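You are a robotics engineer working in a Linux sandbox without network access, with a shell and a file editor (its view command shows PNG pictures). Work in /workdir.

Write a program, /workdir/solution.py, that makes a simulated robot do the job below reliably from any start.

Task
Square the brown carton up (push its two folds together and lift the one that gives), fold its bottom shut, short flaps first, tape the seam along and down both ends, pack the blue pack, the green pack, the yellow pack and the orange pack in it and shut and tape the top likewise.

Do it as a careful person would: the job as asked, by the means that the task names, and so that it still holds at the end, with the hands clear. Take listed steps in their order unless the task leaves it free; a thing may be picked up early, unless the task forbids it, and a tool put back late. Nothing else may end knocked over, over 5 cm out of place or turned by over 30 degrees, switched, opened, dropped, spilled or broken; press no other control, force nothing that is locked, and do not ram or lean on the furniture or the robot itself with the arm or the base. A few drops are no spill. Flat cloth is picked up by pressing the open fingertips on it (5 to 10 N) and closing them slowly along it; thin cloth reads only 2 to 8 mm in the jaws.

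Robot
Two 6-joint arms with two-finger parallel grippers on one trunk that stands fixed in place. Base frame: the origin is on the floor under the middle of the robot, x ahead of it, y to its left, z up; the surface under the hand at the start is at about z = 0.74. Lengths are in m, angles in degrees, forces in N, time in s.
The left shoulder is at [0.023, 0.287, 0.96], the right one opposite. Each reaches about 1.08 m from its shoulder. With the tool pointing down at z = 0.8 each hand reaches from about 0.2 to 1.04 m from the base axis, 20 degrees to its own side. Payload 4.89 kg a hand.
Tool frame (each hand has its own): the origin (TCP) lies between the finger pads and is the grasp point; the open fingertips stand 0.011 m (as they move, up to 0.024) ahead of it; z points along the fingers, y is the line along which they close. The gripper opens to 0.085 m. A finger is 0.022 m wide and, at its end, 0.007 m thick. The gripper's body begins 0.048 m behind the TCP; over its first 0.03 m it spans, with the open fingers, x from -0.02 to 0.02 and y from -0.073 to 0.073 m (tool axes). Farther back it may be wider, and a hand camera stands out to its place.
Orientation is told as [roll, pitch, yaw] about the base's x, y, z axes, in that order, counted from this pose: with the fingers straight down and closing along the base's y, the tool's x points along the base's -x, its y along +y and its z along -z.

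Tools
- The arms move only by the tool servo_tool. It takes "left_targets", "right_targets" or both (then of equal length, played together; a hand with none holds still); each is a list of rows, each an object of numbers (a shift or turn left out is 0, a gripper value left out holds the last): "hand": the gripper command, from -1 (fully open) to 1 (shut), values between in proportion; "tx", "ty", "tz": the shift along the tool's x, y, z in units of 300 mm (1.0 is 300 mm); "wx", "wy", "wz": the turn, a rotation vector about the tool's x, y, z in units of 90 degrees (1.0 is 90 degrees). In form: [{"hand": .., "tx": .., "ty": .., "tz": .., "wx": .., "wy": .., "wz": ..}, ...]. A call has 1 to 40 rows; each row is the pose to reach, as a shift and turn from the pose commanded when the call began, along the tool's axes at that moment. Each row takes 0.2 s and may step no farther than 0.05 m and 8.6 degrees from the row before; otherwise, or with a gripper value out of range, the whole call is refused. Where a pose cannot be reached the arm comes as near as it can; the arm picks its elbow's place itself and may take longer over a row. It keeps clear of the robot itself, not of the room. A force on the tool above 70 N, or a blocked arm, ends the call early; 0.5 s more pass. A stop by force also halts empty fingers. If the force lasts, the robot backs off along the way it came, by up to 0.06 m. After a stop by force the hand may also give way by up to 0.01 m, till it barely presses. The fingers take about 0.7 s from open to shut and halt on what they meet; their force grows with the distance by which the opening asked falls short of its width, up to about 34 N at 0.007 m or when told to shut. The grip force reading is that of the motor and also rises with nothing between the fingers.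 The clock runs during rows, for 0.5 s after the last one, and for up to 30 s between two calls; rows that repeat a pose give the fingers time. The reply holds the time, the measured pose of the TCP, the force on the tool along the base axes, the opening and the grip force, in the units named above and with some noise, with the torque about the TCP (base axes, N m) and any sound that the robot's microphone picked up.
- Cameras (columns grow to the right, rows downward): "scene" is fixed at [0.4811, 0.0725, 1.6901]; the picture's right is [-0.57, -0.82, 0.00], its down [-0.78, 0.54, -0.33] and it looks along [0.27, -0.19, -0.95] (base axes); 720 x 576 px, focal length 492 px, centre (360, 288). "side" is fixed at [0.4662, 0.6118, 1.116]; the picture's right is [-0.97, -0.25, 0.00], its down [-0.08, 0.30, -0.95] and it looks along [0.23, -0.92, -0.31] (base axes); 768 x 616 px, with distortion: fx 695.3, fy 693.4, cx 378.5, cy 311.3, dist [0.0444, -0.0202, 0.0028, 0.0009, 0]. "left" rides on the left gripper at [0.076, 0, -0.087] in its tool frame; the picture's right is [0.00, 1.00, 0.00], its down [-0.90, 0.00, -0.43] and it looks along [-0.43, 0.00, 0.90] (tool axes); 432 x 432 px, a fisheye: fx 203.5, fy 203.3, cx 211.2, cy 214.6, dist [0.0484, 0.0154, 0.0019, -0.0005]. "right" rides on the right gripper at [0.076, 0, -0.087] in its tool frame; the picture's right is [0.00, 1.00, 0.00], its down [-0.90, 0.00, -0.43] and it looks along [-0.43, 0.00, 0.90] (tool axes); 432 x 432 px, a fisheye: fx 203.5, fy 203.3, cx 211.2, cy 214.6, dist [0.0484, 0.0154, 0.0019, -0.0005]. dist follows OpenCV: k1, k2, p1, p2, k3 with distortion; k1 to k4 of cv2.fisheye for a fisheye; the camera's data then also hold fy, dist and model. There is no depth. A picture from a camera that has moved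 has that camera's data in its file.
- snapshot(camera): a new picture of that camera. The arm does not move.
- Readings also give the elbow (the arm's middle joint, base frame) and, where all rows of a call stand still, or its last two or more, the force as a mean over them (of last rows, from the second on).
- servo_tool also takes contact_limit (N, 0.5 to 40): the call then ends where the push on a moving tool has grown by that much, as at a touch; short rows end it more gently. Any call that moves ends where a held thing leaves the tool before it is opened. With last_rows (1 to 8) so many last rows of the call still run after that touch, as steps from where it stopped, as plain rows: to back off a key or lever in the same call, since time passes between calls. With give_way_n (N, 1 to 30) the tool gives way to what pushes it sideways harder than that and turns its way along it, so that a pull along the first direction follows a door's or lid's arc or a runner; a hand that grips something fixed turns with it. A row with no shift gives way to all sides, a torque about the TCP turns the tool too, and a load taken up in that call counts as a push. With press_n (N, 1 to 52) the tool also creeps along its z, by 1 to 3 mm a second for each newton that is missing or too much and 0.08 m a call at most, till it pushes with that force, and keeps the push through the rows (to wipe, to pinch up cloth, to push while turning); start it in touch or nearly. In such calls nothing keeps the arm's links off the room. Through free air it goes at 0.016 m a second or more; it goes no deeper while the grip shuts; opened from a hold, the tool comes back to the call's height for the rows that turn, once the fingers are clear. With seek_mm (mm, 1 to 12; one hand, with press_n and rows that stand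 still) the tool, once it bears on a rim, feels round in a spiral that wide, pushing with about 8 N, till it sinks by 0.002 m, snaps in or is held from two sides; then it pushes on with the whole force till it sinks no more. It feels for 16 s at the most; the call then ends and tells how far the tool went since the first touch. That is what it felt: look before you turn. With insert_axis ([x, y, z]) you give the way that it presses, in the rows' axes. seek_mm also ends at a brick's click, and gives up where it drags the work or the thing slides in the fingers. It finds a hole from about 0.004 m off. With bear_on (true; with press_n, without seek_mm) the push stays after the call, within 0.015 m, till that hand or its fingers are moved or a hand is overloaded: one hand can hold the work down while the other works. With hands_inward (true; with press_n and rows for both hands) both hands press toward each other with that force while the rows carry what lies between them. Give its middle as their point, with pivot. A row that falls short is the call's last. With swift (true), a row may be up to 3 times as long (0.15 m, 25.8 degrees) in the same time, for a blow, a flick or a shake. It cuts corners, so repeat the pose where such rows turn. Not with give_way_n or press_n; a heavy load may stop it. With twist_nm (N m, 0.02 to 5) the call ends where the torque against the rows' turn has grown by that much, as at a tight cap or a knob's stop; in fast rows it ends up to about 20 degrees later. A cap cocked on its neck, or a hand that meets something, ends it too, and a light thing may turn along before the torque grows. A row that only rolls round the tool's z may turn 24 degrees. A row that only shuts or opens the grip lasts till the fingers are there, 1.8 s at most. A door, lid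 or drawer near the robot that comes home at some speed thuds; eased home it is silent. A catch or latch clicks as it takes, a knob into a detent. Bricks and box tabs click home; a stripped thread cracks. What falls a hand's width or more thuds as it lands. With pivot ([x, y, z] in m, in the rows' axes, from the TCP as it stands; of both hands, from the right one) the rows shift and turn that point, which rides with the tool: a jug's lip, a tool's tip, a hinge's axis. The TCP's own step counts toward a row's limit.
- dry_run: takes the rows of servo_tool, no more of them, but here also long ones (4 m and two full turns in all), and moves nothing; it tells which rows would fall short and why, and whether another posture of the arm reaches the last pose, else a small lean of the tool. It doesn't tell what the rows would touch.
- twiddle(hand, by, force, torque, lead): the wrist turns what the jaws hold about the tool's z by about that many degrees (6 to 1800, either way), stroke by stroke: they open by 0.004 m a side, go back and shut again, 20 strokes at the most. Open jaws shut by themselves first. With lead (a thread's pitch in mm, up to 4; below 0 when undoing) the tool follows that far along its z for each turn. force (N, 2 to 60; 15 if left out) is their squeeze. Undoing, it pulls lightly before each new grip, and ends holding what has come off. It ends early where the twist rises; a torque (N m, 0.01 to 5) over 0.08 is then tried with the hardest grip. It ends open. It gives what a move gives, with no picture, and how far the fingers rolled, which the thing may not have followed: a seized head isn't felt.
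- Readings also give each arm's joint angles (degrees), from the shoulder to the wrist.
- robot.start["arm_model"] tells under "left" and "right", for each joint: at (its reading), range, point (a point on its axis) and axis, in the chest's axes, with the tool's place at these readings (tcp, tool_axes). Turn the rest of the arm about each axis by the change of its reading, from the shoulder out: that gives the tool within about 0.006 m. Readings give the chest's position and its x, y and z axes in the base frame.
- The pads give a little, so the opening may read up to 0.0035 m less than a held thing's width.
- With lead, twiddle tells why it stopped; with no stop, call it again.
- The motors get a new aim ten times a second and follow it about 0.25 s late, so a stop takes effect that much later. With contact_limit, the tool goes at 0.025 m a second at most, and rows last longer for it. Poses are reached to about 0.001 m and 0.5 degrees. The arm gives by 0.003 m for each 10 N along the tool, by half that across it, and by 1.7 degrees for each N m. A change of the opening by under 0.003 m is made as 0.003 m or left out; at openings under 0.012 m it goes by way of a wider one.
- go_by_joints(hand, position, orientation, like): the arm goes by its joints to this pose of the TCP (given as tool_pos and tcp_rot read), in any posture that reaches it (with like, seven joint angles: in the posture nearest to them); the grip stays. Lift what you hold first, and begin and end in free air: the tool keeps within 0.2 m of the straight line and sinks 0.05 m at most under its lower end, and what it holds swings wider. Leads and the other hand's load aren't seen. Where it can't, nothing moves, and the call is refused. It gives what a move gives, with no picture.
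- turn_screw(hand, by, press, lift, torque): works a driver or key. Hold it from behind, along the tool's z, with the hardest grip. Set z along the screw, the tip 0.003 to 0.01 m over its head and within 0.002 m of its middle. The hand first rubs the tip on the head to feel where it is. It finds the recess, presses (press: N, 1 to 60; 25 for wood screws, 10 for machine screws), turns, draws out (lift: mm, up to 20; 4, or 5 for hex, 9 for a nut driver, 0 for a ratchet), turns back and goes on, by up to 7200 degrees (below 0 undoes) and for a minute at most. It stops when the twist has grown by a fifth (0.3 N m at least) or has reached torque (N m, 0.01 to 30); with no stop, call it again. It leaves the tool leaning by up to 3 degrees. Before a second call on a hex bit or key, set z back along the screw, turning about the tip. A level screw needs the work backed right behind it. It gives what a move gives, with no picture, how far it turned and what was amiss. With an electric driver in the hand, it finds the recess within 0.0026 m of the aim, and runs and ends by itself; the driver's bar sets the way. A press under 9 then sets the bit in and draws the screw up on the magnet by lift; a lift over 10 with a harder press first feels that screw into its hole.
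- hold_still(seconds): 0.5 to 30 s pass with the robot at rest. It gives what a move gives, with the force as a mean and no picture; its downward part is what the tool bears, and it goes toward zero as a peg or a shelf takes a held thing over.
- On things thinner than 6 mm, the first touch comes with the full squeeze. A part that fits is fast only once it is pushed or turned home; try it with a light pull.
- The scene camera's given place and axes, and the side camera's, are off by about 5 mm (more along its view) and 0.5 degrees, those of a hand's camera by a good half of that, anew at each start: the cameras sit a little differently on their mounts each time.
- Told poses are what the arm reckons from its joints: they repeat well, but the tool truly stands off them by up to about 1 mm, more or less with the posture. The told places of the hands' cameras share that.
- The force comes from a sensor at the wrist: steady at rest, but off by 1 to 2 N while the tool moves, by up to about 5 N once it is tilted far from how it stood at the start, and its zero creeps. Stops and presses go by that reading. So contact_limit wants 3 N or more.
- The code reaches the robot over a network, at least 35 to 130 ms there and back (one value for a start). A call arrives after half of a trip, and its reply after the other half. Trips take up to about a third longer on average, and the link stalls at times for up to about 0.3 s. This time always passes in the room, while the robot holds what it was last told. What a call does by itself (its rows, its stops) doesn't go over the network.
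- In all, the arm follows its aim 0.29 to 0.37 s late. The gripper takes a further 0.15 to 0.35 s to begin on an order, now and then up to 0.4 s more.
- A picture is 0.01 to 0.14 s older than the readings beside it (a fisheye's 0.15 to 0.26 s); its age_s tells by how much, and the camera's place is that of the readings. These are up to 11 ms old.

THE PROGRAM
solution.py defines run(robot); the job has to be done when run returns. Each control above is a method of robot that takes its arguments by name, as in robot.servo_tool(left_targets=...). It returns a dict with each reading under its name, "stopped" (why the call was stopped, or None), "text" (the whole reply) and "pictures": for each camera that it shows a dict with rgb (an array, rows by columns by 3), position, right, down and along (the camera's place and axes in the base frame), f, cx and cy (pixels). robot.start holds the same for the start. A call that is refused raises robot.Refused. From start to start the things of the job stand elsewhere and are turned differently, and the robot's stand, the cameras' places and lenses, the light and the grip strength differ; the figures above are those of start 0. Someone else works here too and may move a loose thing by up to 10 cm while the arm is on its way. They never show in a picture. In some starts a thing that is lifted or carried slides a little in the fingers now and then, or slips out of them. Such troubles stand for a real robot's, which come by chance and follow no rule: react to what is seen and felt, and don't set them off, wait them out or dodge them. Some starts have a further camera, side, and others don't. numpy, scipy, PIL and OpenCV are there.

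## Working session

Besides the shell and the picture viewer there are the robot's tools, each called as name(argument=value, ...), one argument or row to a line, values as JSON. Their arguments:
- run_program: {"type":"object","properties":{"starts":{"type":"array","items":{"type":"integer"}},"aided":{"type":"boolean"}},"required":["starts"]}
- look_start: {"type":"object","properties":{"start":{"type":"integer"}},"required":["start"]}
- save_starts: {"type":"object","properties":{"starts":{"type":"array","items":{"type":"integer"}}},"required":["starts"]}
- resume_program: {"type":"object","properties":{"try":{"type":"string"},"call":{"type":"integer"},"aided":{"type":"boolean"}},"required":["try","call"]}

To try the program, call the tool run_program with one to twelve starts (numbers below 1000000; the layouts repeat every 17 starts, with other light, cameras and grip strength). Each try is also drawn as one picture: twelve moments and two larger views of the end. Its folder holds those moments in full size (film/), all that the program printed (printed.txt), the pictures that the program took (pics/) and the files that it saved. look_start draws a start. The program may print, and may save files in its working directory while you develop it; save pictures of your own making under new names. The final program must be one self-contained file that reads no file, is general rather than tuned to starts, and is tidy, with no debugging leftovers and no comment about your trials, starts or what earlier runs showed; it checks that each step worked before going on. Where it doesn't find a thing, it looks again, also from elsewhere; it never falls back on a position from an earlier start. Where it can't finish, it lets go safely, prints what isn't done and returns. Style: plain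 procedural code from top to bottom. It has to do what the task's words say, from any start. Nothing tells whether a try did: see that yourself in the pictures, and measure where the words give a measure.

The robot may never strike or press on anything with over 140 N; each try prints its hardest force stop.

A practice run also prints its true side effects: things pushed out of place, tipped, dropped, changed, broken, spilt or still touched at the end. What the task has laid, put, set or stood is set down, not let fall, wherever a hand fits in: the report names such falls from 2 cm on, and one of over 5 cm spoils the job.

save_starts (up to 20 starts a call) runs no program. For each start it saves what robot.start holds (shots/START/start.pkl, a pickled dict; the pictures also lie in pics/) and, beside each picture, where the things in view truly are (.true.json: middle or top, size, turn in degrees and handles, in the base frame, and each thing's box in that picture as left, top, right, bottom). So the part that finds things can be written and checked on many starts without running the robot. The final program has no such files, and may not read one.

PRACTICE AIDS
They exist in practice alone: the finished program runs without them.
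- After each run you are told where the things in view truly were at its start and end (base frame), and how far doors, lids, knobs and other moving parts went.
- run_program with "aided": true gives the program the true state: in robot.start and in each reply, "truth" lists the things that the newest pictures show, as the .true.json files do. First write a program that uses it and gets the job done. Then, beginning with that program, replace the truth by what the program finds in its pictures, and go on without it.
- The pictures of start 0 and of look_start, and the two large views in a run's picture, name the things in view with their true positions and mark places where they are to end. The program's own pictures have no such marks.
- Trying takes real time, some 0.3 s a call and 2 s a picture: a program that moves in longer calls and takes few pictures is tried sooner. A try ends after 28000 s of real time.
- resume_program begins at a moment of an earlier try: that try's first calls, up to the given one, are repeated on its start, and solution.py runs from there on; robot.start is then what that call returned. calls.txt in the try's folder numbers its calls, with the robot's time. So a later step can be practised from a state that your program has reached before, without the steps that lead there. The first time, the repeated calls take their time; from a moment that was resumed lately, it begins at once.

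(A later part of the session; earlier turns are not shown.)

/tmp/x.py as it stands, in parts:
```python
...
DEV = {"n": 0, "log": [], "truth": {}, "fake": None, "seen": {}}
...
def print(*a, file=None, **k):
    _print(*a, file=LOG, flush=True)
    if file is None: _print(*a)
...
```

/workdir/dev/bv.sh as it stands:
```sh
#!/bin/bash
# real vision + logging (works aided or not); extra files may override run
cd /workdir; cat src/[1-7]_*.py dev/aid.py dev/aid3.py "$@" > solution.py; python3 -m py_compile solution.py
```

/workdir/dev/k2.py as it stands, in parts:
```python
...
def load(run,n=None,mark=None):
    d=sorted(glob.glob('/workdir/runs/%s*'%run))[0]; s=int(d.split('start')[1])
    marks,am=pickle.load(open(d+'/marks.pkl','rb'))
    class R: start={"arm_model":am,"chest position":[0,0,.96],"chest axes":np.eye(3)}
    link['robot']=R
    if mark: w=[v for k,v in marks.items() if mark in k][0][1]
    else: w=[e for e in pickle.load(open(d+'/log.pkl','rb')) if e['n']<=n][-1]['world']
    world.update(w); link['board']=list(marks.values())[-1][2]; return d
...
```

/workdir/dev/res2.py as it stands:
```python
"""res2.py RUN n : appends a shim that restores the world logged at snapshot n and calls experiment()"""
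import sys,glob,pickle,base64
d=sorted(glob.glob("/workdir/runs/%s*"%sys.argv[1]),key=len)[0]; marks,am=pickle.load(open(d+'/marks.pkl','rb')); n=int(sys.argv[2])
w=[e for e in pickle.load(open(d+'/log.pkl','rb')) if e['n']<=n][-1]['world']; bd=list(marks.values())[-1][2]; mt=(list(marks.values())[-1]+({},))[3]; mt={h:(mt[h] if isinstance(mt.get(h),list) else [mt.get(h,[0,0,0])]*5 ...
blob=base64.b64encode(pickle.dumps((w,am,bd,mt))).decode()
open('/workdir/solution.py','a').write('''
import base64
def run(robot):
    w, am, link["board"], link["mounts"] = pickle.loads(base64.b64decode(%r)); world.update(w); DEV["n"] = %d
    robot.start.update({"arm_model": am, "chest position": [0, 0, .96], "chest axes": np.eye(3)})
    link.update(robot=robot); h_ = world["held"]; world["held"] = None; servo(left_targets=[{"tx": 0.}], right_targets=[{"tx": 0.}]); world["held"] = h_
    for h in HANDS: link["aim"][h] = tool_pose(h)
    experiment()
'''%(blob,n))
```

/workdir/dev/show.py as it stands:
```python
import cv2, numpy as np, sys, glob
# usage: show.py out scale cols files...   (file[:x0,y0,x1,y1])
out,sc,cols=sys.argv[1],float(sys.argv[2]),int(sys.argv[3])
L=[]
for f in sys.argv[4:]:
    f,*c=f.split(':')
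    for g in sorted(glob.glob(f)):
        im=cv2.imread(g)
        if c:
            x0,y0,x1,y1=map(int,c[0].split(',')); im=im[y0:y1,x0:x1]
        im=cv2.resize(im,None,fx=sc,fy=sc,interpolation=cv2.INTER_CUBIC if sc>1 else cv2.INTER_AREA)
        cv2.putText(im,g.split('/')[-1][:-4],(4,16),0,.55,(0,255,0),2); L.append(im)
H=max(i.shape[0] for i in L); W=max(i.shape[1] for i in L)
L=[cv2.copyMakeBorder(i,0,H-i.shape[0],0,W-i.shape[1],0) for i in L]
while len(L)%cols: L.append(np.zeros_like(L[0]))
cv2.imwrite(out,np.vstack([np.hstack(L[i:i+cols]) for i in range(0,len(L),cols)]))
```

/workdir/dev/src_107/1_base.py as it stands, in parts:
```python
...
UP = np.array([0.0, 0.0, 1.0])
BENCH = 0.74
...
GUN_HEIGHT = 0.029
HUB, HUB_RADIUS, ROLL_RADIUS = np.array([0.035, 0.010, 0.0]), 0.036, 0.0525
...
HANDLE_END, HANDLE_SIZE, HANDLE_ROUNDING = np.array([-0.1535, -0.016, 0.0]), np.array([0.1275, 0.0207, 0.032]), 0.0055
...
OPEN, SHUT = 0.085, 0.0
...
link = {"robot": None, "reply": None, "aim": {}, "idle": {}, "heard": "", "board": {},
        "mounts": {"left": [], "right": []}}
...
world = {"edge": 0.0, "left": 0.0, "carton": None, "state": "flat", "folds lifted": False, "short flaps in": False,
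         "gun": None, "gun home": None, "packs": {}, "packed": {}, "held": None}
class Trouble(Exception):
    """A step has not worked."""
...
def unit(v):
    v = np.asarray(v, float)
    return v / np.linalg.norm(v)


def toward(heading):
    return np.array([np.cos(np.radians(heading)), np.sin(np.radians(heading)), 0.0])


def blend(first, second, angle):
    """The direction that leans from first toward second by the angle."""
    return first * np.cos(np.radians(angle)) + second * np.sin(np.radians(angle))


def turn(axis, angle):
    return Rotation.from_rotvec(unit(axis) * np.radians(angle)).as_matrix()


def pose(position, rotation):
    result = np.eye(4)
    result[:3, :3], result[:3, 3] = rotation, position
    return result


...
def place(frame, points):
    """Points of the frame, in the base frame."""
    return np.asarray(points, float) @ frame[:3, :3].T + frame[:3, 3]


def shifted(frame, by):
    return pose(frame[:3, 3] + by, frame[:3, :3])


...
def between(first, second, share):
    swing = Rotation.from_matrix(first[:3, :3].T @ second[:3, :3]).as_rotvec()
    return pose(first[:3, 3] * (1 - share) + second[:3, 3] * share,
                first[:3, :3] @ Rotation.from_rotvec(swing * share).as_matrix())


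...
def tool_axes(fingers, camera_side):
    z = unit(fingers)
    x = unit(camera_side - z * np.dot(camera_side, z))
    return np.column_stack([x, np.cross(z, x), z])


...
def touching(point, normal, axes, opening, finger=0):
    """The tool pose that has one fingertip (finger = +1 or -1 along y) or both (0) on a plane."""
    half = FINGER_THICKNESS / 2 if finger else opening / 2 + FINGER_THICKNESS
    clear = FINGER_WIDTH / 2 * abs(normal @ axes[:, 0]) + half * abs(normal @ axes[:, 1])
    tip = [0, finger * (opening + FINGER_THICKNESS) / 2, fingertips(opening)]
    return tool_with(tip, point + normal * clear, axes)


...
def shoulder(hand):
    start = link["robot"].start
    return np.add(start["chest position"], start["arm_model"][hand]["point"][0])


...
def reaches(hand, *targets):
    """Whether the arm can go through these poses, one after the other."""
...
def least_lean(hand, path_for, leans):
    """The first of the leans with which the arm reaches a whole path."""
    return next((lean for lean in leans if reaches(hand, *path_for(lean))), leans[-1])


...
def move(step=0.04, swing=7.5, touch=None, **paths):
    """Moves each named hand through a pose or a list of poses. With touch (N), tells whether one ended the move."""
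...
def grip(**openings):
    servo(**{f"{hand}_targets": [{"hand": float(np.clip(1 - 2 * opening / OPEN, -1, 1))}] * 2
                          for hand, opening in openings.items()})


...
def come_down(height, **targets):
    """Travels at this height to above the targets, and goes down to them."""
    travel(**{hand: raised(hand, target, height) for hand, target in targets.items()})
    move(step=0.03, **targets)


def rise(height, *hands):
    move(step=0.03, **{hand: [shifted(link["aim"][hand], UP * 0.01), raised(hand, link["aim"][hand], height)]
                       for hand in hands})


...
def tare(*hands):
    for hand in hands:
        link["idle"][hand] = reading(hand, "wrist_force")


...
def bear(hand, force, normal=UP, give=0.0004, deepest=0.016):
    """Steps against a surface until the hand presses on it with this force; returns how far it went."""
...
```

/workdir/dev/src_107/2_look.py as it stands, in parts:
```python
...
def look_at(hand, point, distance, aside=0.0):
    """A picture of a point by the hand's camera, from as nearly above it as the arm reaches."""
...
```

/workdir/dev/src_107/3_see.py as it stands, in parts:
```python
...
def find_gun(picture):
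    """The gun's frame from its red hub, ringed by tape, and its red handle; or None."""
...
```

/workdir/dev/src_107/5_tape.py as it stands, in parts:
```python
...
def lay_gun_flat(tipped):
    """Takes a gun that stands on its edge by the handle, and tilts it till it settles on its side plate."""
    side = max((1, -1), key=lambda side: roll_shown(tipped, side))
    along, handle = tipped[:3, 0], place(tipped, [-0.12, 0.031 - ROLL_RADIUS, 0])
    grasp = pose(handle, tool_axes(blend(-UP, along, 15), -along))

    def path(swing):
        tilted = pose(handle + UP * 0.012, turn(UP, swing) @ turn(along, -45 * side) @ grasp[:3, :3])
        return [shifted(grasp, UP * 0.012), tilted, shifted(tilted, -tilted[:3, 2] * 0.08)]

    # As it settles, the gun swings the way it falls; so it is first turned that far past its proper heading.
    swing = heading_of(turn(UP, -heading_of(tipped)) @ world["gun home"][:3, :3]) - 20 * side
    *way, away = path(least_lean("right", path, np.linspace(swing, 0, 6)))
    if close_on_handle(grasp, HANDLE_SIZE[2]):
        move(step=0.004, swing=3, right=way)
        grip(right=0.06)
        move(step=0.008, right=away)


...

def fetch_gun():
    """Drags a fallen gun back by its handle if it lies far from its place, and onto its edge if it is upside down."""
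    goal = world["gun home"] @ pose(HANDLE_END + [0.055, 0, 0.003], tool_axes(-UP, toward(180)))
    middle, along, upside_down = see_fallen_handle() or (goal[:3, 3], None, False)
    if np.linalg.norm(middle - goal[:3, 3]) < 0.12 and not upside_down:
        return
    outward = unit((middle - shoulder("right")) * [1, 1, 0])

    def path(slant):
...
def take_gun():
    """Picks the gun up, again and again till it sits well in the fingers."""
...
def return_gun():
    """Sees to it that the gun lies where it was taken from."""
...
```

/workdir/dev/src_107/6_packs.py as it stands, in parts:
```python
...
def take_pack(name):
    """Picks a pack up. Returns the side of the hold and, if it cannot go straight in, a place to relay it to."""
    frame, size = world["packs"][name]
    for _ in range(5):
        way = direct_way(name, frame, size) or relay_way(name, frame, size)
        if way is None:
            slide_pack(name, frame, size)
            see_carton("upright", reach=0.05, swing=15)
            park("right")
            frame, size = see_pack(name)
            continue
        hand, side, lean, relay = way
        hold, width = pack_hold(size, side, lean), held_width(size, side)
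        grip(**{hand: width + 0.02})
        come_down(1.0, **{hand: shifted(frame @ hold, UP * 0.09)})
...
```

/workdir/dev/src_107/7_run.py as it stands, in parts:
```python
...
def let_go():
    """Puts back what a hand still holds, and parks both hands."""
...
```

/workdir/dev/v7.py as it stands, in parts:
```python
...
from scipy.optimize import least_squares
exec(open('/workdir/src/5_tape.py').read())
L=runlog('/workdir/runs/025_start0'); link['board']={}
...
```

```bash
cd /workdir; python3 - <<'EOF'
p='src/5_tape.py'; s=open(p).read()
old=s[s.index('def fetch_gun('):s.index('    grip(right=0.06)\n    come_down(1.0, right=hover)')]
new='''def draw_gun_nearer(hub):
    """Presses the shut fingertips on the roll of a fallen gun, and slides the gun toward the robot with them."""
    outward = unit((hub - shoulder("right")) * [1, 1, 0])

    def path(slant):
        axes = tool_axes(blend(-UP, outward, slant[0]), turn(UP, 20) @ outward)
        top = np.array([*(hub - outward * slant[1])[:2], BENCH + 2 * GUN_HEIGHT])
        return [touching(top + UP * above, UP, axes, SHUT) for above in (0.07, -0.012)]

    slants = [(lean, short) for short in (0.0, 0.015, 0.03) for lean in range(30, 70, 10)]
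    hover, low = path(least_lean("right", path, slants))
    grip(right=SHUT)
    come_down(1.0, right=hover)
    tare("right")
    if move(step=0.005, touch=4, right=low):
        for _ in range(3):
            bear("right", 6)
            move(step=0.006, right=shifted(link["aim"]["right"], -outward * 0.035))
    rise(1.0, "right")


def fetching_path(middle, along, goal):
    """The poses in which the hand takes a fallen gun's handle and drags it to above the goal; None out of reach."""
    outward = unit((middle - shoulder("right")) * [1, 1, 0])
    for lean, twist in [(lean, twist) for twist in (0, 12, -12, 24, -24) for lean in range(5, 55, 10)]:
        grasp = pose(middle, tool_axes(blend(-UP, outward, lean), turn(UP, twist) @ -along))
        drawn, over = shifted(grasp, UP * 0.02 - outward * 0.1), shifted(goal, UP * 0.05)
        path = [shifted(grasp, -grasp[:3, 2] * 0.1), grasp, drawn, between(drawn, over, 0.5), over]
        if reaches("right", *path):
            return path
    return None


def fetch_gun():
    """Drags a fallen gun back by its handle if it lies far from its place, and onto its edge if it is upside down."""
    goal = world["gun home"] @ pose(HANDLE_END + [0.055, 0, 0.003], tool_axes(-UP, toward(180)))
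    for _ in range(3):
        middle, along, upside_down = see_fallen_handle() or (goal[:3, 3], None, False)
        if np.linalg.norm(middle - goal[:3, 3]) < 0.12 and not upside_down:
            return
        path = fetching_path(middle, along, goal)
        if path:
            break
        hub = middle + along * (HUB[0] - HANDLE_END[0] - HANDLE_SIZE[0] / 2)
        flat = find_gun(look_at("right", hub, 0.3))
        draw_gun_nearer(hub if flat is None else place(flat, HUB))
    else:
        raise Trouble("the fallen tape gun's handle is out of reach")
    hover, grasp, *way = path
'''
open(p,'w').write(s.replace(old,new))
EOF
cat > dev/x19.py <<'EOF'
# DEV: from a fallen gun: fetch it, pick it up, put it back
def truth_gun():
    t = DEV["truth"].get("red tape gun"); return t and (t["centre"], t["yaw"], t["tilt"])
def see_fallen_handle(raw=see_fallen_handle):
    r = raw(); _print("handle", r, truth_gun()); return r
def draw_gun_nearer(hub, raw=draw_gun_nearer):
    _print("draw", hub, truth_gun()); return raw(hub)
def experiment():
    world["held"] = None
    for _ in range(2):
        try:
            take_gun(); _print("TAKEN"); return_gun(); _print("RETURNED"); return
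        except Trouble as e: _print("FAILED", e); let_go()
EOF
bash dev/bv.sh dev/x19.py && python3 dev/res3.py 107_start222; grep -n "slipped\|^== " runs/083_start146/moves.txt | cut -c1-150; grep -n "see_fallen" runs/083_start146/moves.txt | cut -c1-60 | tr '\n' ' '
```

```text
0.6540000000000002 [ 0.866 -0.529  0.769] 2.3847165744050725
1:== 0 draw the hands back
3:== 1 find the things on the bench
38:== 22 square the carton up
81:== 64 stand it bottom up
95:== 75 shut and tape its bottom
220:== 198 put the tape gun back
221:Trying to put the tape gun back: the tape gun has slipped out of the fingers.
280:== 263 lay it on its side
306:== 283 stand it upright
320:== 294 set it ready for packing
331:== 304 pack the blue pack
364:== 327 pack the green pack
393:== 349 pack the yellow pack
419:== 371 pack the orange pack
458:== 408 shut and tape its top
508:Trying to shut and tape its top: the tape gun has slipped out of the fingers.
721:== 674 let go
728:== 680 put the tape gun back
798:== 755 take the hands clear
229:206 t382 travel:329 look_at:478 see_fallen_handle:713 |  230:208 t384 travel:329 look_at:478 see_fallen_handle:713 |  231:210 t388 travel:329 look_at:478 see_fallen_handle:713 |  232:212 t391 travel:329 look_at:478 see_fallen_handle:713 |  246:229 t422 travel:329 look_at:478 see_fallen_handle:713 |  247:231 t424 travel:329 look_at:478 see_fallen_handle:713 |  248:233 t426 travel:329 look_at:478 see_fallen_handle:713 |  249:235 t428 travel:329 look_at:478 see_fallen_handle:713 |  541:490 t1039 travel:329 look_at:478 see_fallen_handle:713 | 542:492 t1041 travel:329 look_at:478 see_fallen_handle:713 | 585:535 t1120 travel:329 look_at:478 see_fallen_handle:713 | 586:537 t1122 travel:329 look_at:478 see_fallen_handle:713 | 625:576 t1200 travel:329 look_at:478 see_fallen_handle:713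 | 626:578 t1202 travel:329 look_at:478 see_fallen_handle:713 | 672:624 t1286 travel:329 look_at:478 see_fallen_handle:713 | 673:626 t1288 travel:329 look_at:478 see_fallen_handle:713 | 715:668 t1367 travel:329 look_at:478 see_fallen_handle:713 | 716:670 t1369 travel:329 look_at:478 see_fallen_handle:713 | 737:689 t1411 travel:329 look_at:478 see_fallen_handle:713 | 738:691 t1413 travel:329 look_at:478 see_fallen_handle:713 | 748:701 t1437 travel:329 look_at:478 see_fallen_handle:713 | 749:703 t1440 travel:329 look_at:478 see_fallen_handle:713 | 759:713 t1466 travel:329 look_at:478 see_fallen_handle:713 | 760:715 t1468 travel:329 look_at:478 see_fallen_handle:713 | 770:725 t1492 travel:329 look_at:478 see_fallen_handle:713 | 771:727 t1494 travel:329 look_at:478 see_fallen_handle:713 | 781:737 t1517 travel:329 look_at:478 see_fallen_handle:713 | 782:739 t1519 travel:329 look_at:478 see_fallen_handle:713 | 792:749 t1543 travel:329 look_at:478 see_fallen_handle:713 | 793:751 t1546 travel:329 look_at:478 see_fallen_handle:713 | 
```

resume_program(
  try="107_start222",
  call=121,
  aided=true,
)

```text
start 222: the program ran to its end; ended at 386 s after 53 calls; force stops 0; side effects: none; picture: runs/109_start222/film.png
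truly, at the start (base frame, m): brown carton middle [0.769, -0.147, 0.742], turned -72.0 degrees; blue pack middle [0.76, 0.042, 0.757], turned -166.0 degrees; brown carton inside top [0.729, -0.16, 0.818], turned -72.0 degrees; green pack middle [0.863, 0.034, 0.755], turned 162.0 degrees; yellow pack middle [0.898, 0.149, 0.753], turned 161.0 degrees; orange pack middle [0.761, 0.16, 0.754], turned 49.0 degrees; brown carton back bottom flap middle [0.735, -0.316, 0.751], turned to 0.0 degrees (shut 90.0, open 0.0); brown carton right bottom flap middle [0.748, -0.343, 0.744], turned to -0.0 degrees (shut 90.0, open 0.0); brown carton front bottom flap middle [0.687, -0.174, 0.742], turned to 0.0 degrees (shut 90.0, open 0.0); brown carton left bottom flap middle [0.681, -0.144, 0.748], turned to 0.0 degrees (shut 90.0, open 0.0); brown carton back wall middle [0.816, -0.289, 0.751], turned to 178.0 degrees (shut 90.0, open 0.0); brown carton right wall middle [0.826, -0.318, 0.744], turned to 2.0 degrees (shut 90.0, open 0.0); brown carton left wall middle [0.76, -0.118, 0.748], turned to 2.0 degrees (shut 90.0, open 0.0); brown carton back top flap middle [0.898, -0.262, 0.751], turned to 0.0 degrees (shut 90.0, open 0.0); brown carton right top flap middle [0.904, -0.291, 0.744], turned to -0.0 degrees (shut 90.0, open 0.0)
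truly, at the end (base frame, m): brown carton middle [0.701, -0.214, 0.864], turned -45.0 degrees; blue pack middle [0.76, 0.042, 0.757], turned -166.0 degrees; brown carton inside top [0.755, -0.159, 0.906], turned -45.0 degrees; green pack middle [0.863, 0.034, 0.755], turned 162.0 degrees; yellow pack middle [0.898, 0.149, 0.753], turned 161.0 degrees; orange pack middle [0.761, 0.16, 0.754], turned 49.0 degrees; red tape gun middle [0.867, -0.528, 0.769], turned 3.0 degrees; yellow plug middle [0.912, -0.735, 0.746], turned -90.0 degrees; brown carton right wall middle [0.833, -0.237, 0.864], turned to 87.7 degrees (shut 90.0, open 0.0); yellow plug middle [0.912, -0.785, 0.746], turned -90.0 degrees; yellow lead middle [0.788, -0.76, 0.743]; brown carton right bottom flap middle [0.807, -0.209, 0.909], turned to 88.7 degrees (shut 90.0, open 0.0); brown carton right top flap middle [0.832, -0.236, 0.782], turned to 1.4 degrees (shut 90.0, open 0.0); yellow plug middle [0.912, -0.835, 0.746], turned -90.0 degrees; black cable reel middle [1.181, -0.72, 0.775], turned 0.0 degrees; brown carton front bottom flap middle [0.723, -0.192, 0.935], turned to 52.7 degrees (shut 90.0, open 0.0)
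truly, parts that move: brown carton back bottom flap turns from 90 (shut) to 0 (open) degrees: 0 at the start, 0 to 52.6 on the way, 52.6 at the end; brown carton right bottom flap turns from 90 (shut) to 0 (open) degrees: -0 at the start, -0 to 88.7 on the way, 88.7 at the end; brown carton front bottom flap turns from 90 (shut) to 0 (open) degrees: 0 at the start, 0 to 52.7 on the way, 52.7 at the end; brown carton left bottom flap turns from 90 (shut) to 0 (open) degrees: 0 at the start, 0 to 88.7 on the way, 88.7 at the end; brown carton back wall turns from 90 (shut) to 0 (open) degrees: 178 at the start, 92.3 to 178 on the way, 92.3 at the end; brown carton right wall turns from 90 (shut) to 0 (open) degrees: 2 at the start, 2 to 87.7 on the way, 87.7 at the end; brown carton left wall turns from 90 (shut) to 0 (open) degrees: 2 at the start, 2 to 87.7 on the way, 87.7 at the end; brown carton back top flap turns from 90 (shut) to 0 (open) degrees: 0 at the start, 0 to 1.2 on the way, 1.2 at the end
handle (array([ 1.1296, -0.5771,  0.7775]), array([-0.5245,  0.84  , -0.1392]), False) ([1.074, -0.506, 0.769], 122.0, 0)
draw [ 1.0427 -0.4799  0.769 ] ([1.074, -0.506, 0.769], 122.0, 0)
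handle (array([ 1.0287, -0.5698,  0.7697]), array([-0.5064,  0.8574, -0.0922]), False) ([0.969, -0.5, 0.769], 122.0, 0)
TAKEN
RETURNED
```

```bash
cd /workdir && sed -n '503,520p;536,543p' runs/083_start146/moves.txt | cut -c1-175; python3 - <<'EOF'
import pickle
L=pickle.load(open('/workdir/runs/083_start146/log.pkl','rb'))
for e in L:
    if 455<e['n']<500: t=e['truth'].get('red tape gun'); print(e['n'],e['where'],t and (t['centre'],t['yaw'],t['tilt']))
EOF
sed -n '455,465p' runs/083_start146/calls.txt
```

```text
453 t965 grip:306 close_on_handle:1188 lift_gun:1238 | l [0.7425, -0.2438, 0.8615] F[-3.7, 1.5, 18.3] g0.0516 r [0.8635, -0.6553, 0.7725] F[0.5, -0.4, 0.4] g0.0219 
   >> 454 handle [ 2.9 -0.5  0.1  1.1] (array([ 3.5,  1.6, -0.6]), 0) roller [469. -93. -22.]
455 t967 lift_gun:1247 take_gun:1273 shut_and_tape:1612 | l [0.7426, -0.2438, 0.8615] F[-4.2, 2.0, 18.3] g0.0516 r [0.8629, -0.6552, 0.8019] F[0.2, -0.7, -4.2] g0.0219 
456 t969 rise:341 lift_gun:1248 take_gun:1273 | l [0.7426, -0.2438, 0.8615] F[-4.0, 2.3, 18.9] g0.0516 r [0.8631, -0.6549, 0.97] F[0.3, 0.0, -3.8] g0.0219 
   >> 457 handle [ 2.9 -0.3  1.4  2. ] (array([ 3. ,  1. , -2.2]), 1) roller [468. -94. 171.]
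Trying to shut and tape its top: the tape gun has slipped out of the fingers.
458 t976 withdraw:1577 let_go:1588 attempt:1600 | l [0.7326, -0.2327, 0.8915] F[-3.4, 2.4, 2.2] g0.0504 r [0.9441, -0.4454, 1.0991] F[-0.1, -1.7, 0.2] g0.0000 
459 t978 withdraw:1578 let_go:1588 attempt:1600 | l [0.7331, -0.2337, 1.0464] F[-3.0, 2.4, 1.9] g0.0501 r [0.9442, -0.4455, 1.099] F[-0.8, -1.6, 0.0] g0.0000 
460 t985 travel:329 park:349 let_go:1592 | l [0.3996, 0.4497, 1.1003] F[0.1, 0.1, 1.1] g0.0504 r [0.3997, -0.4998, 1.1002] F[0.2, -0.2, -0.1] g0.0000 
461 t988 travel:329 look_at:478 search:487 | l [0.3995, 0.4499, 1.1003] F[-0.5, -0.3, 1.1] g0.0504 r [0.845, -0.2963, 1.084] F[-0.9, -1.5, 0.0] g0.0000 
   >> 462 carton closed 0.55 [ 0.8142 -0.3067] -45.9 | moved 6.0 -2.8 h-0.5 | err -0.9 2.6 h-0.2  {'frontT': 52.4, 'backT': 52.5, 'rightT': 88.5, 'leftT': 88.5, 'right wall': 
463 t990 grip:306 fold_long_flap:1135 fold_flaps:1151 | l [0.3999, 0.4501, 1.1004] F[-0.1, 0.0, 1.5] g0.0000 r [0.845, -0.2962, 1.084] F[-1.1, -1.3, 0.2] g0.0000 
464 t997 travel:329 fold_long_flap:1137 fold_flaps:1151 | l [0.8729, -0.2065, 0.9802] F[-3.7, 3.5, 2.0] g0.0000 r [0.8449, -0.2964, 1.0841] F[-0.6, 0.4, 0.1] g0.0000 
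465 t998 fold_long_flap:1138 fold_flaps:1151 shut_and_tape:1610 | l [0.8844, -0.2155, 0.9113] F[-4.1, 4.0, 2.6] g0.0000 r [0.8449, -0.2969, 1.084] F[-0.5, -0.3, 0.9] g0.0000 
466 t1003 fold_long_flap:1140 fold_flaps:1151 shut_and_tape:1610 | l [0.8252, -0.2732, 0.868] F[-4.8, 4.3, 6.6] g0.0000 r [0.8448, -0.2966, 1.084] F[-0.5, -0.1, 0.4] g0.0000 
467 t1004 bear:371 fold_long_flap:1142 fold_flaps:1151 | l [0.8248, -0.2735, 0.8648] F[-4.0, 3.7, 6.8] g0.0000 r [0.8448, -0.2967, 1.0839] F[-0.8, -0.3, 0.7] g0.0000 
468 t1005 bear:371 fold_long_flap:1142 fold_flaps:1151 | l [0.8248, -0.2734, 0.863] F[-4.0, 3.1, 9.8] g0.0000 r [0.8448, -0.2966, 1.084] F[-0.7, -0.4, 0.1] g0.0000 
469 t1006 bear:371 fold_long_flap:1142 fold_flaps:1151 | l [0.8247, -0.2733, 0.8628] F[-4.0, 3.5, 12.1] g0.0000 r [0.8447, -0.2966, 1.0841] F[-0.4, -0.2, 0.5] g0.0000 
485 t1031 rise:341 fold_flaps:1172 shut_and_tape:1610 | l [0.7466, -0.2376, 0.8621] F[-3.5, 2.9, 12.4] g0.0507 r [0.7919, -0.3302, 0.9815] F[-0.7, -1.1, -0.9] g0.0000 
486 t1032 bear:371 fold_flaps:1173 shut_and_tape:1610 | l [0.7467, -0.2375, 0.8619] F[-3.9, 3.3, 16.5] g0.0513 r [0.7919, -0.3301, 0.9815] F[-0.5, -1.1, -0.5] g0.0000 
487 t1033 bear:371 fold_flaps:1173 shut_and_tape:1610 | l [0.7467, -0.2376, 0.8616] F[-3.9, 3.2, 18.1] g0.0516 r [0.7919, -0.3301, 0.9815] F[-0.6, -1.4, -0.8] g0.0000 
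488 t1035 travel:329 look_at:478 search:487 | l [0.7467, -0.2376, 0.8616] F[-4.3, 2.6, 18.8] g0.0516 r [0.8514, -0.3022, 1.0845] F[-0.5, -0.4, -0.1] g0.0000 
   >> 489 carton closed 0.51 [ 0.8147 -0.3087] -45.9 | moved 0.5 -2.0 h0.0 | err -0.6 0.6 h-0.3  {'leftT': 90.0, 'frontT': 90.3, 'backT': 90.3, 'leftB': 89.7, 'frontB': 90.0, 
490 t1039 travel:329 look_at:478 see_fallen_handle:713 | l [0.7467, -0.2376, 0.8616] F[-3.9, 3.1, 18.5] g0.0516 r [1.0005, -0.5258, 1.0002] F[-0.2, -0.8, 0.6] g0.0000 
492 t1041 travel:329 look_at:478 see_fallen_handle:713 | l [0.7468, -0.2375, 0.8616] F[-4.2, 2.7, 19.0] g0.0516 r [0.9576, -0.705, 0.9878] F[0.4, -0.6, -0.8] g0.0000 
494 t1044 grip:306 fetch_gun:1223 take_gun:1268 | l [0.7467, -0.2376, 0.8616] F[-4.6, 3.7, 18.9] g0.0516 r [0.9583, -0.7055, 0.9879] F[-0.6, -1.0, -0.2] g0.0600 
457 snapshot:1693 see_handle:735 see_handle:1712 ([0.932, -0.643, 0.965], -5.0, 1)
462 snapshot:1693 look_at:479 search:487 None
489 snapshot:1693 look_at:479 search:487 None
491 snapshot:1693 look_at:479 see_fallen_handle:713 None
493 snapshot:1693 look_at:479 see_fallen_handle:713 None
455 965.4 s snapshot
456 966.9 s servo_tool
457 969.1 s servo_tool
458 969.1 s snapshot
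459 975.0 s servo_tool
460 976.2 s servo_tool
461 978.5 s servo_tool
462 984.7 s servo_tool
463 988.4 s servo_tool
464 988.4 s snapshot
465 990.5 s servo_tool
```

```bash
cd /workdir && bash dev/bv.sh dev/x19.py && python3 dev/res2.py 083_start146 462
```

```text
(no output)
```

resume_program(
  try="083_start146",
  call=464,
  aided=true,
)

```text
start 146: the program ran to its end; ended at 1118 s after 76 calls; force stops 0; side effects: none; picture: runs/110_start146/film.png
truly, at the start (base frame, m): brown carton middle [0.827, -0.314, 0.742], turned -66.0 degrees; blue pack middle [0.8, -0.103, 0.757], turned -9.0 degrees; brown carton inside top [0.788, -0.331, 0.818], turned -66.0 degrees; green pack middle [0.933, -0.106, 0.755], turned -156.0 degrees; yellow pack middle [0.885, 0.009, 0.753], turned 160.0 degrees; orange pack middle [0.776, -0.011, 0.754], turned 52.0 degrees; brown carton left bottom flap middle [0.739, -0.32, 0.748], turned to 0.0 degrees (shut 90.0, open 0.0); brown carton front bottom flap middle [0.748, -0.349, 0.742], turned to 0.0 degrees (shut 90.0, open 0.0); brown carton back bottom flap middle [0.808, -0.486, 0.751], turned to 0.0 degrees (shut 90.0, open 0.0)
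truly, at the end (base frame, m): brown carton middle [0.869, -0.255, 0.79], turned -46.0 degrees; blue pack middle [0.778, -0.274, 0.764], turned 135.0 degrees; brown carton inside top [0.814, -0.308, 0.748], turned -46.0 degrees; green pack middle [0.85, -0.345, 0.762], turned 135.0 degrees; yellow pack middle [0.849, -0.343, 0.79], turned 135.0 degrees; orange pack middle [0.78, -0.274, 0.795], turned 135.0 degrees
truly, parts that move: brown carton left bottom flap turns from 90 (shut) to 0 (open) degrees: 0 at the start, 0 to 93.2 on the way, 89.7 at the end; brown carton front bottom flap turns from 90 (shut) to 0 (open) degrees: 0 at the start, 0 to 90.3 on the way, 90 at the end; brown carton back bottom flap turns from 90 (shut) to 0 (open) degrees: 0 at the start, 0 to 90.4 on the way, 90 at the end; brown carton left wall turns from 90 (shut) to 0 (open) degrees: 2 at the start, 2 to 135.1 on the way, 88.1 at the end; brown carton left top flap turns from 90 (shut) to 0 (open) degrees: 0 at the start, 0 to 90.6 on the way, 88.5 at the end; brown carton front top flap turns from 90 (shut) to 0 (open) degrees: 0 at the start, 0 to 90.3 on the way, 52.4 at the end; brown carton back wall turns from 90 (shut) to 0 (open) degrees: 178 at the start, 45 to 178 on the way, 91.9 at the end; brown carton right bottom flap turns from 90 (shut) to 0 (open) degrees: -0 at the start, -0 to 95.5 on the way, 89.7 at the end
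handle (array([ 1.2211, -0.6718,  0.7653]), array([-0.2755,  0.9489, -0.1539]), False) ([1.174, -0.597, 0.769], 116.0, 0)
draw [ 1.1409 -0.5675  0.769 ] ([1.174, -0.597, 0.769], 116.0, 0)
handle (array([ 1.1551, -0.6624,  0.771 ]), array([-0.2947,  0.9254, -0.2382]), False) ([1.111, -0.586, 0.769], 113.0, 0)
draw [ 1.0807 -0.555   0.769 ] ([1.111, -0.586, 0.769], 113.0, 0)
FAILED the right hand finds nothing to press on
handle (array([ 1.1472, -0.6607,  0.7631]), array([-0.3228,  0.946 , -0.0305]), False) ([1.102, -0.583, 0.769], 112.0, 0)
draw [ 1.0741 -0.553   0.769 ] ([1.102, -0.583, 0.769], 112.0, 0)
FAILED the right hand finds nothing to press on
```

```bash
cd /workdir && sed -e 's/| l \[[^r]*r \[/| [/' runs/110_start146/moves.txt | cut -c1-190 | head -90; python3 dev/show.py /tmp/a.png 0.9 4 $(ls runs/110_start146/pics/*_right.png | tail -9 | head -8)
```

```text
463 t989  | [0.8449, -0.2961, 1.0842] F[-1.6, -1.3, 0.2] g0.0000 
464 t992 travel:330 look_at:482 see_fallen_handle:729 | [0.9992, -0.5285, 1.0026] F[-0.7, -1.2, 0.9] g0.0000 
466 t994 travel:330 look_at:482 see_fallen_handle:729 | [0.9599, -0.7039, 0.9891] F[-0.1, -0.9, 0.6] g0.0000 
468 t998 travel:330 look_at:482 fetch_gun:1291 | [1.0855, -0.5429, 0.9386] F[0.1, -1.2, 0.4] g0.0000 
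   >> 469 gun (array([ 1.1652, -0.5945]), 116) -8.8 2.5 h0.0
470 t999 grip:307 draw_gun_nearer:1258 draw_gun_nearer:1812 | [1.0857, -0.5431, 0.9378] F[0.0, -1.2, 0.3] g0.0000 
471 t1004 travel:330 come_down:337 draw_gun_nearer:1259 | [1.1204, -0.5646, 1.0002] F[0.9, -1.1, -0.3] g0.0000 
472 t1006 come_down:338 draw_gun_nearer:1259 draw_gun_nearer:1812 | [1.1207, -0.5639, 0.8922] F[0.0, -0.8, -0.5] g0.0000 
473 t1009 draw_gun_nearer:1261 draw_gun_nearer:1812 fetch_gun:1292 | [1.1207, -0.5648, 0.8193] F[0.9, -2.1, 0.2] g0.0000 stopped in row 17 (right hand): the force on the tool changed by as m
474 t1010 bear:372 draw_gun_nearer:1263 draw_gun_nearer:1812 | [1.1204, -0.5647, 0.8181] F[-0.6, -1.9, 1.5] g0.0000 
475 t1011 bear:372 draw_gun_nearer:1263 draw_gun_nearer:1812 | [1.1205, -0.5649, 0.8172] F[-1.3, -1.9, 3.2] g0.0000 
476 t1012 bear:372 draw_gun_nearer:1263 draw_gun_nearer:1812 | [1.1204, -0.5647, 0.8169] F[-1.6, -2.9, 3.8] g0.0000 
477 t1013 bear:372 draw_gun_nearer:1263 draw_gun_nearer:1812 | [1.1208, -0.5649, 0.8157] F[-2.5, -0.7, 4.0] g0.0000 
478 t1014 bear:372 draw_gun_nearer:1263 draw_gun_nearer:1812 | [1.1208, -0.5649, 0.8157] F[0.4, -1.6, 4.5] g0.0000 
479 t1015 bear:372 draw_gun_nearer:1263 draw_gun_nearer:1812 | [1.1207, -0.5649, 0.8156] F[0.1, -1.6, 5.9] g0.0000 
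480 t1016 draw_gun_nearer:1264 draw_gun_nearer:1812 fetch_gun:1292 | [1.0861, -0.5607, 0.8156] F[2.7, -2.7, 5.2] g0.0000 
481 t1018 draw_gun_nearer:1264 draw_gun_nearer:1812 fetch_gun:1292 | [1.0518, -0.5554, 0.8153] F[2.2, -2.6, 5.8] g0.0000 
482 t1020 draw_gun_nearer:1264 draw_gun_nearer:1812 fetch_gun:1292 | [1.0174, -0.5505, 0.8134] F[2.0, -0.8, 1.6] g0.0000 
483 t1022 rise:342 draw_gun_nearer:1265 draw_gun_nearer:1812 | [1.017, -0.5502, 0.9992] F[0.2, -1.4, 0.1] g0.0000 
484 t1027 travel:330 look_at:482 see_fallen_handle:729 | [0.9988, -0.5282, 1.0019] F[0.4, -0.8, 0.0] g0.0000 
486 t1029 travel:330 look_at:482 see_fallen_handle:729 | [0.9584, -0.7048, 0.989] F[-1.1, -0.8, 0.2] g0.0000 
488 t1032 travel:330 look_at:482 fetch_gun:1291 | [1.0526, -0.5382, 0.9477] F[-0.4, -0.3, 0.6] g0.0000 
   >> 489 gun (array([ 1.1037, -0.5832]), 113) -7.3 2.8 h0.3
490 t1033 grip:307 draw_gun_nearer:1258 draw_gun_nearer:1812 | [1.0525, -0.5391, 0.9483] F[-0.8, -1.5, 0.5] g0.0000 
491 t1038 travel:330 come_down:337 draw_gun_nearer:1259 | [1.0391, -0.5485, 1.0] F[0.1, -0.7, 0.1] g0.0000 
492 t1040 come_down:338 draw_gun_nearer:1259 draw_gun_nearer:1812 | [1.0687, -0.5529, 0.8951] F[-0.1, -0.8, 1.3] g0.0000 
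493 t1044 draw_gun_nearer:1261 draw_gun_nearer:1812 fetch_gun:1292 | [1.069, -0.5528, 0.8223] F[-2.1, -0.3, 0.9] g0.0000 stopped in row 17 (right hand): the force on the tool changed by as m
494 t1044 bear:372 draw_gun_nearer:1263 draw_gun_nearer:1812 | [1.0689, -0.5528, 0.8223] F[-2.0, 0.1, 2.6] g0.0000 
495 t1045 bear:372 draw_gun_nearer:1263 draw_gun_nearer:1812 | [1.0689, -0.5528, 0.8222] F[-2.8, -0.1, 5.5] g0.0000 
496 t1046 bear:372 draw_gun_nearer:1263 draw_gun_nearer:1812 | [1.0689, -0.5528, 0.8222] F[-3.1, -0.3, 7.0] g0.0000 
497 t1048 draw_gun_nearer:1264 draw_gun_nearer:1812 fetch_gun:1292 | [1.0346, -0.5481, 0.8184] F[-0.1, -0.2, 1.8] g0.0000 
498 t1049 bear:372 draw_gun_nearer:1263 draw_gun_nearer:1812 | [1.0342, -0.5481, 0.8181] F[-1.7, -0.1, 5.2] g0.0000 
499 t1050 bear:372 draw_gun_nearer:1263 draw_gun_nearer:1812 | [1.0335, -0.5484, 0.8177] F[-1.8, 0.7, 6.3] g0.0000 
500 t1051 bear:372 draw_gun_nearer:1263 draw_gun_nearer:1812 | [1.0335, -0.5484, 0.8177] F[-3.0, 0.5, 7.2] g0.0000 
501 t1052 draw_gun_nearer:1264 draw_gun_nearer:1812 fetch_gun:1292 | [0.9994, -0.5435, 0.8142] F[0.0, -0.4, -0.1] g0.0000 
502 t1053 bear:372 draw_gun_nearer:1263 draw_gun_nearer:1812 | [0.9997, -0.5436, 0.8112] F[0.2, -1.4, 0.2] g0.0000 
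503 t1054 bear:372 draw_gun_nearer:1263 draw_gun_nearer:1812 | [0.9998, -0.5435, 0.8083] F[-0.3, -1.0, 0.8] g0.0000 
504 t1055 bear:372 draw_gun_nearer:1263 draw_gun_nearer:1812 | [0.9995, -0.5434, 0.8052] F[0.2, -0.3, 0.4] g0.0000 
505 t1056 bear:372 draw_gun_nearer:1263 draw_gun_nearer:1812 | [0.9997, -0.5437, 0.8022] F[0.5, -1.2, -0.1] g0.0000 
506 t1057 bear:372 draw_gun_nearer:1263 draw_gun_nearer:1812 | [0.9992, -0.5437, 0.7995] F[-0.1, -0.9, 0.2] g0.0000 
507 t1058 bear:372 draw_gun_nearer:1263 draw_gun_nearer:1812 | [0.9993, -0.5437, 0.7964] F[-0.4, -1.8, 0.1] g0.0000 
508 t1059 withdraw:1657 let_go:1669 experiment:1818 | [0.9866, -0.5419, 0.8289] F[0.0, -1.1, 0.7] g0.0000 
509 t1062 withdraw:1658 let_go:1669 experiment:1818 | [0.987, -0.5426, 1.0498] F[0.1, -0.3, 0.3] g0.0000 
510 t1068 travel:330 park:350 let_go:1672 | [0.3997, -0.4995, 1.1008] F[-0.1, 0.2, -0.2] g0.0000 
511 t1074 travel:330 look_at:482 see_fallen_handle:729 | [0.999, -0.53, 0.9993] F[-0.6, -0.1, 0.5] g0.0000 
513 t1076 travel:330 look_at:482 see_fallen_handle:729 | [0.9592, -0.703, 0.9875] F[0.2, -0.6, -0.4] g0.0000 
515 t1080 travel:330 look_at:482 fetch_gun:1291 | [1.0405, -0.5384, 0.9659] F[-0.9, -0.4, 0.1] g0.0000 
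   >> 516 gun (array([ 1.0965, -0.5816]), 112) -5.5 1.4 h0.1
517 t1082 grip:307 draw_gun_nearer:1258 draw_gun_nearer:1812 | [1.0408, -0.5374, 0.966] F[-0.4, -0.7, -0.2] g0.0000 
518 t1087 travel:330 come_down:337 draw_gun_nearer:1259 | [1.0474, -0.5488, 1.0004] F[-0.5, -0.8, 0.2] g0.0000 
519 t1089 come_down:338 draw_gun_nearer:1259 draw_gun_nearer:1812 | [1.0622, -0.5506, 0.895] F[-0.5, -0.3, 0.4] g0.0000 
520 t1093 draw_gun_nearer:1261 draw_gun_nearer:1812 fetch_gun:1292 | [1.0626, -0.5509, 0.8233] F[-1.0, -0.3, 1.2] g0.0000 stopped in row 17 (right hand): the force on the tool changed by as 
521 t1094 bear:372 draw_gun_nearer:1263 draw_gun_nearer:1812 | [1.0626, -0.5509, 0.8233] F[-0.6, -0.8, 3.5] g0.0000 
522 t1095 bear:372 draw_gun_nearer:1263 draw_gun_nearer:1812 | [1.0625, -0.5509, 0.8233] F[-0.8, -0.4, 4.6] g0.0000 
523 t1096 bear:372 draw_gun_nearer:1263 draw_gun_nearer:1812 | [1.0625, -0.5509, 0.8232] F[-0.9, -0.6, 6.0] g0.0000 
524 t1097 draw_gun_nearer:1264 draw_gun_nearer:1812 fetch_gun:1292 | [1.0274, -0.5469, 0.82] F[0.0, -1.0, 1.0] g0.0000 
525 t1098 bear:372 draw_gun_nearer:1263 draw_gun_nearer:1812 | [1.0272, -0.547, 0.8197] F[-1.7, -1.2, 4.6] g0.0000 
526 t1099 bear:372 draw_gun_nearer:1263 draw_gun_nearer:1812 | [1.0272, -0.547, 0.8197] F[-2.3, -1.3, 4.9] g0.0000 
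527 t1100 bear:372 draw_gun_nearer:1263 draw_gun_nearer:1812 | [1.0273, -0.5469, 0.8197] F[-2.8, -2.2, 7.0] g0.0000 
528 t1102 draw_gun_nearer:1264 draw_gun_nearer:1812 fetch_gun:1292 | [0.9931, -0.5421, 0.8162] F[0.1, -0.8, 0.3] g0.0000 
529 t1103 bear:372 draw_gun_nearer:1263 draw_gun_nearer:1812 | [0.9931, -0.5421, 0.8141] F[0.1, -0.3, 0.3] g0.0000 
530 t1104 bear:372 draw_gun_nearer:1263 draw_gun_nearer:1812 | [0.9931, -0.5421, 0.8109] F[-0.5, 0.3, 1.1] g0.0000 
531 t1104 bear:372 draw_gun_nearer:1263 draw_gun_nearer:1812 | [0.9929, -0.5418, 0.8087] F[-0.3, -1.1, 0.5] g0.0000 
532 t1105 bear:372 draw_gun_nearer:1263 draw_gun_nearer:1812 | [0.993, -0.5421, 0.8066] F[-0.2, -1.3, 1.3] g0.0000 
533 t1106 bear:372 draw_gun_nearer:1263 draw_gun_nearer:1812 | [0.9931, -0.5423, 0.8046] F[-0.9, -0.1, 0.3] g0.0000 
534 t1107 bear:372 draw_gun_nearer:1263 draw_gun_nearer:1812 | [0.9928, -0.542, 0.8027] F[-0.7, -1.5, -0.3] g0.0000 
535 t1108 bear:372 draw_gun_nearer:1263 draw_gun_nearer:1812 | [0.9932, -0.5422, 0.7996] F[-0.2, -1.0, 0.4] g0.0000 
536 t1109 withdraw:1657 let_go:1669 experiment:1818 | [0.9805, -0.5404, 0.831] F[-0.1, -0.6, 0.2] g0.0000 
537 t1112 withdraw:1658 let_go:1669 experiment:1818 | [0.9815, -0.5404, 1.0495] F[0.2, -0.6, -0.5] g0.0000 
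538 t1118 travel:330 park:350 let_go:1672 | [0.4, -0.4996, 1.1007] F[-0.8, -0.9, 0.1] g0.0000 
```

View /tmp/a.png

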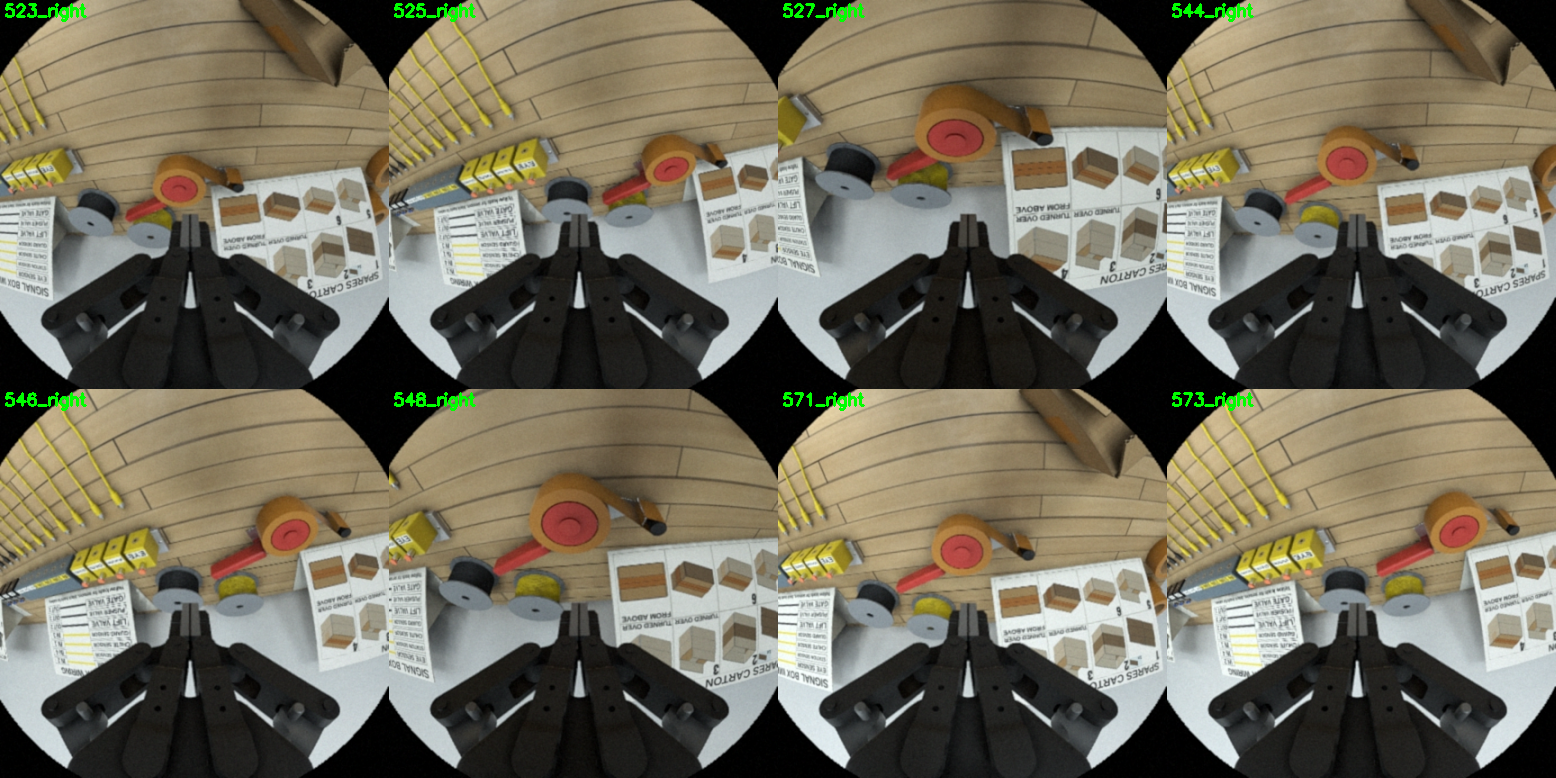

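```bash
cd /workdir && python3 - <<'EOF'
p='src/5_tape.py'; s=open(p).read()
s=s.replace('''    slants = [(lean, short) for short in (0.0, 0.015, 0.03) for lean in range(30, 70, 10)]
''','''    # The fingertips come down short of the hub's middle, where they would slide off its boss.
    slants = [(lean, short) for short in (0.02, 0.035) for lean in range(30, 70, 10)]
''')
s=s.replace('''        for _ in range(3):
            bear("right", 6)
            move(step=0.006, right=shifted(link["aim"]["right"], -outward * 0.035))
''','''        for _ in range(5):
            bear("right", 12, deepest=0.008)
            move(step=0.005, right=shifted(link["aim"]["right"], -outward * 0.022))
''')
open(p,'w').write(s)
EOF
bash dev/bv.sh dev/x19.py && python3 dev/res2.py 083_start146 462
```

```text
(no output)
```

resume_program(
  try="083_start146",
  call=464,
  aided=true,
)

```text
start 146: the program ran to its end; ended at 1192 s after 111 calls; force stops 1, the hardest at 70 N; side effects: none; picture: runs/111_start146/film.png
truly, at the start (base frame, m): brown carton middle [0.827, -0.314, 0.742], turned -66.0 degrees; blue pack middle [0.8, -0.103, 0.757], turned -9.0 degrees; brown carton inside top [0.788, -0.331, 0.818], turned -66.0 degrees; green pack middle [0.933, -0.106, 0.755], turned -156.0 degrees; yellow pack middle [0.885, 0.009, 0.753], turned 160.0 degrees; orange pack middle [0.776, -0.011, 0.754], turned 52.0 degrees; brown carton left bottom flap middle [0.739, -0.32, 0.748], turned to 0.0 degrees (shut 90.0, open 0.0); brown carton front bottom flap middle [0.748, -0.349, 0.742], turned to 0.0 degrees (shut 90.0, open 0.0); brown carton back bottom flap middle [0.808, -0.486, 0.751], turned to 0.0 degrees (shut 90.0, open 0.0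)
truly, at the end (base frame, m): brown carton middle [0.855, -0.244, 0.79], turned -49.0 degrees; green pack middle [0.832, -0.334, 0.762], turned 133.0 degrees; yellow pack middle [0.831, -0.331, 0.79], turned 132.0 degrees; orange pack middle [0.765, -0.26, 0.795], turned 132.0 degrees; red tape gun middle [0.93, -0.642, 0.769], turned -4.0 degrees; yellow plug middle [0.958, -0.835, 0.747], turned -89.0 degrees; brown carton right wall middle [0.869, -0.377, 0.79], turned to 88.1 degrees (shut 90.0, open 0.0); yellow plug middle [0.962, -0.885, 0.747], turned -90.0 degrees; yellow lead middle [0.836, -0.861, 0.743]; brown carton right top flap middle [0.843, -0.349, 0.835], turned to 88.5 degrees (shut 90.0, open 0.0); yellow plug middle [0.962, -0.935, 0.746], turned -90.0 degrees; brown carton back top flap middle [0.765, -0.329, 0.861], turned to 52.5 degrees (shut 90.0, open 0.0); brown carton right bottom flap middle [0.843, -0.349, 0.745], turned to 89.7 degrees (shut 90.0, open 0.0); black cable reel middle [1.231, -0.82, 0.775], turned 0.0 degrees; brown carton back wall middle [0.743, -0.349, 0.79], turned to 91.9 degrees (shut 90.0, open 0.0); yellow lead middle [0.838, -0.96, 0.743]
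truly, parts that move: brown carton left bottom flap turns from 90 (shut) to 0 (open) degrees: 0 at the start, 0 to 0 on the way, 0 at the end; brown carton front bottom flap turns from 90 (shut) to 0 (open) degrees: 0 at the start, 0 to 90 on the way, 90 at the end; brown carton back bottom flap turns from 90 (shut) to 0 (open) degrees: 0 at the start, 0 to 90 on the way, 90 at the end; brown carton front top flap turns from 90 (shut) to 0 (open) degrees: 52.4 at the start, 52.4 to 52.4 on the way, 52.4 at the end; brown carton back top flap turns from 90 (shut) to 0 (open) degrees: 52.5 at the start, 52.5 to 52.5 on the way, 52.5 at the end; brown carton right top flap turns from 90 (shut) to 0 (open) degrees: 88.5 at the start, 88.5 to 88.5 on the way, 88.5 at the end; brown carton left top flap turns from 90 (shut) to 0 (open) degrees: 88.5 at the start, 88.5 to 88.5 on the way, 88.5 at the end; brown carton right wall turns from 90 (shut) to 0 (open) degrees: 88.1 at the start, 88.1 to 88.1 on the way, 88.1 at the end
handle (array([ 1.2302, -0.6757,  0.7614]), array([-0.2522,  0.9478, -0.1951]), False) ([1.174, -0.597, 0.769], 116.0, 0)
draw [ 1.1433 -0.5677  0.769 ] ([1.174, -0.597, 0.769], 116.0, 0)
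handle (array([ 1.1309, -0.6587,  0.7552]), array([-0.3464,  0.9375, -0.0319]), False) ([1.076, -0.579, 0.769], 115.0, 0)
draw [ 1.046  -0.5496  0.769 ] ([1.076, -0.579, 0.769], 115.0, 0)
handle (array([ 1.0316, -0.6298,  0.7633]), array([-0.3666,  0.9276, -0.0717]), False) ([0.979, -0.558, 0.769], 117.0, 0)
FAILED stopped in row 10 (right hand): the force on the tool passed its limit at 70 N (the readings are from after the stop); the commanded pose is now the measured one
handle (array([ 0.8259, -0.6801,  0.7703]), array([ 0.9871, -0.1478, -0.0617]), False) ([0.915, -0.676, 0.769], -8.0, 0)
TAKEN
RETURNED
```

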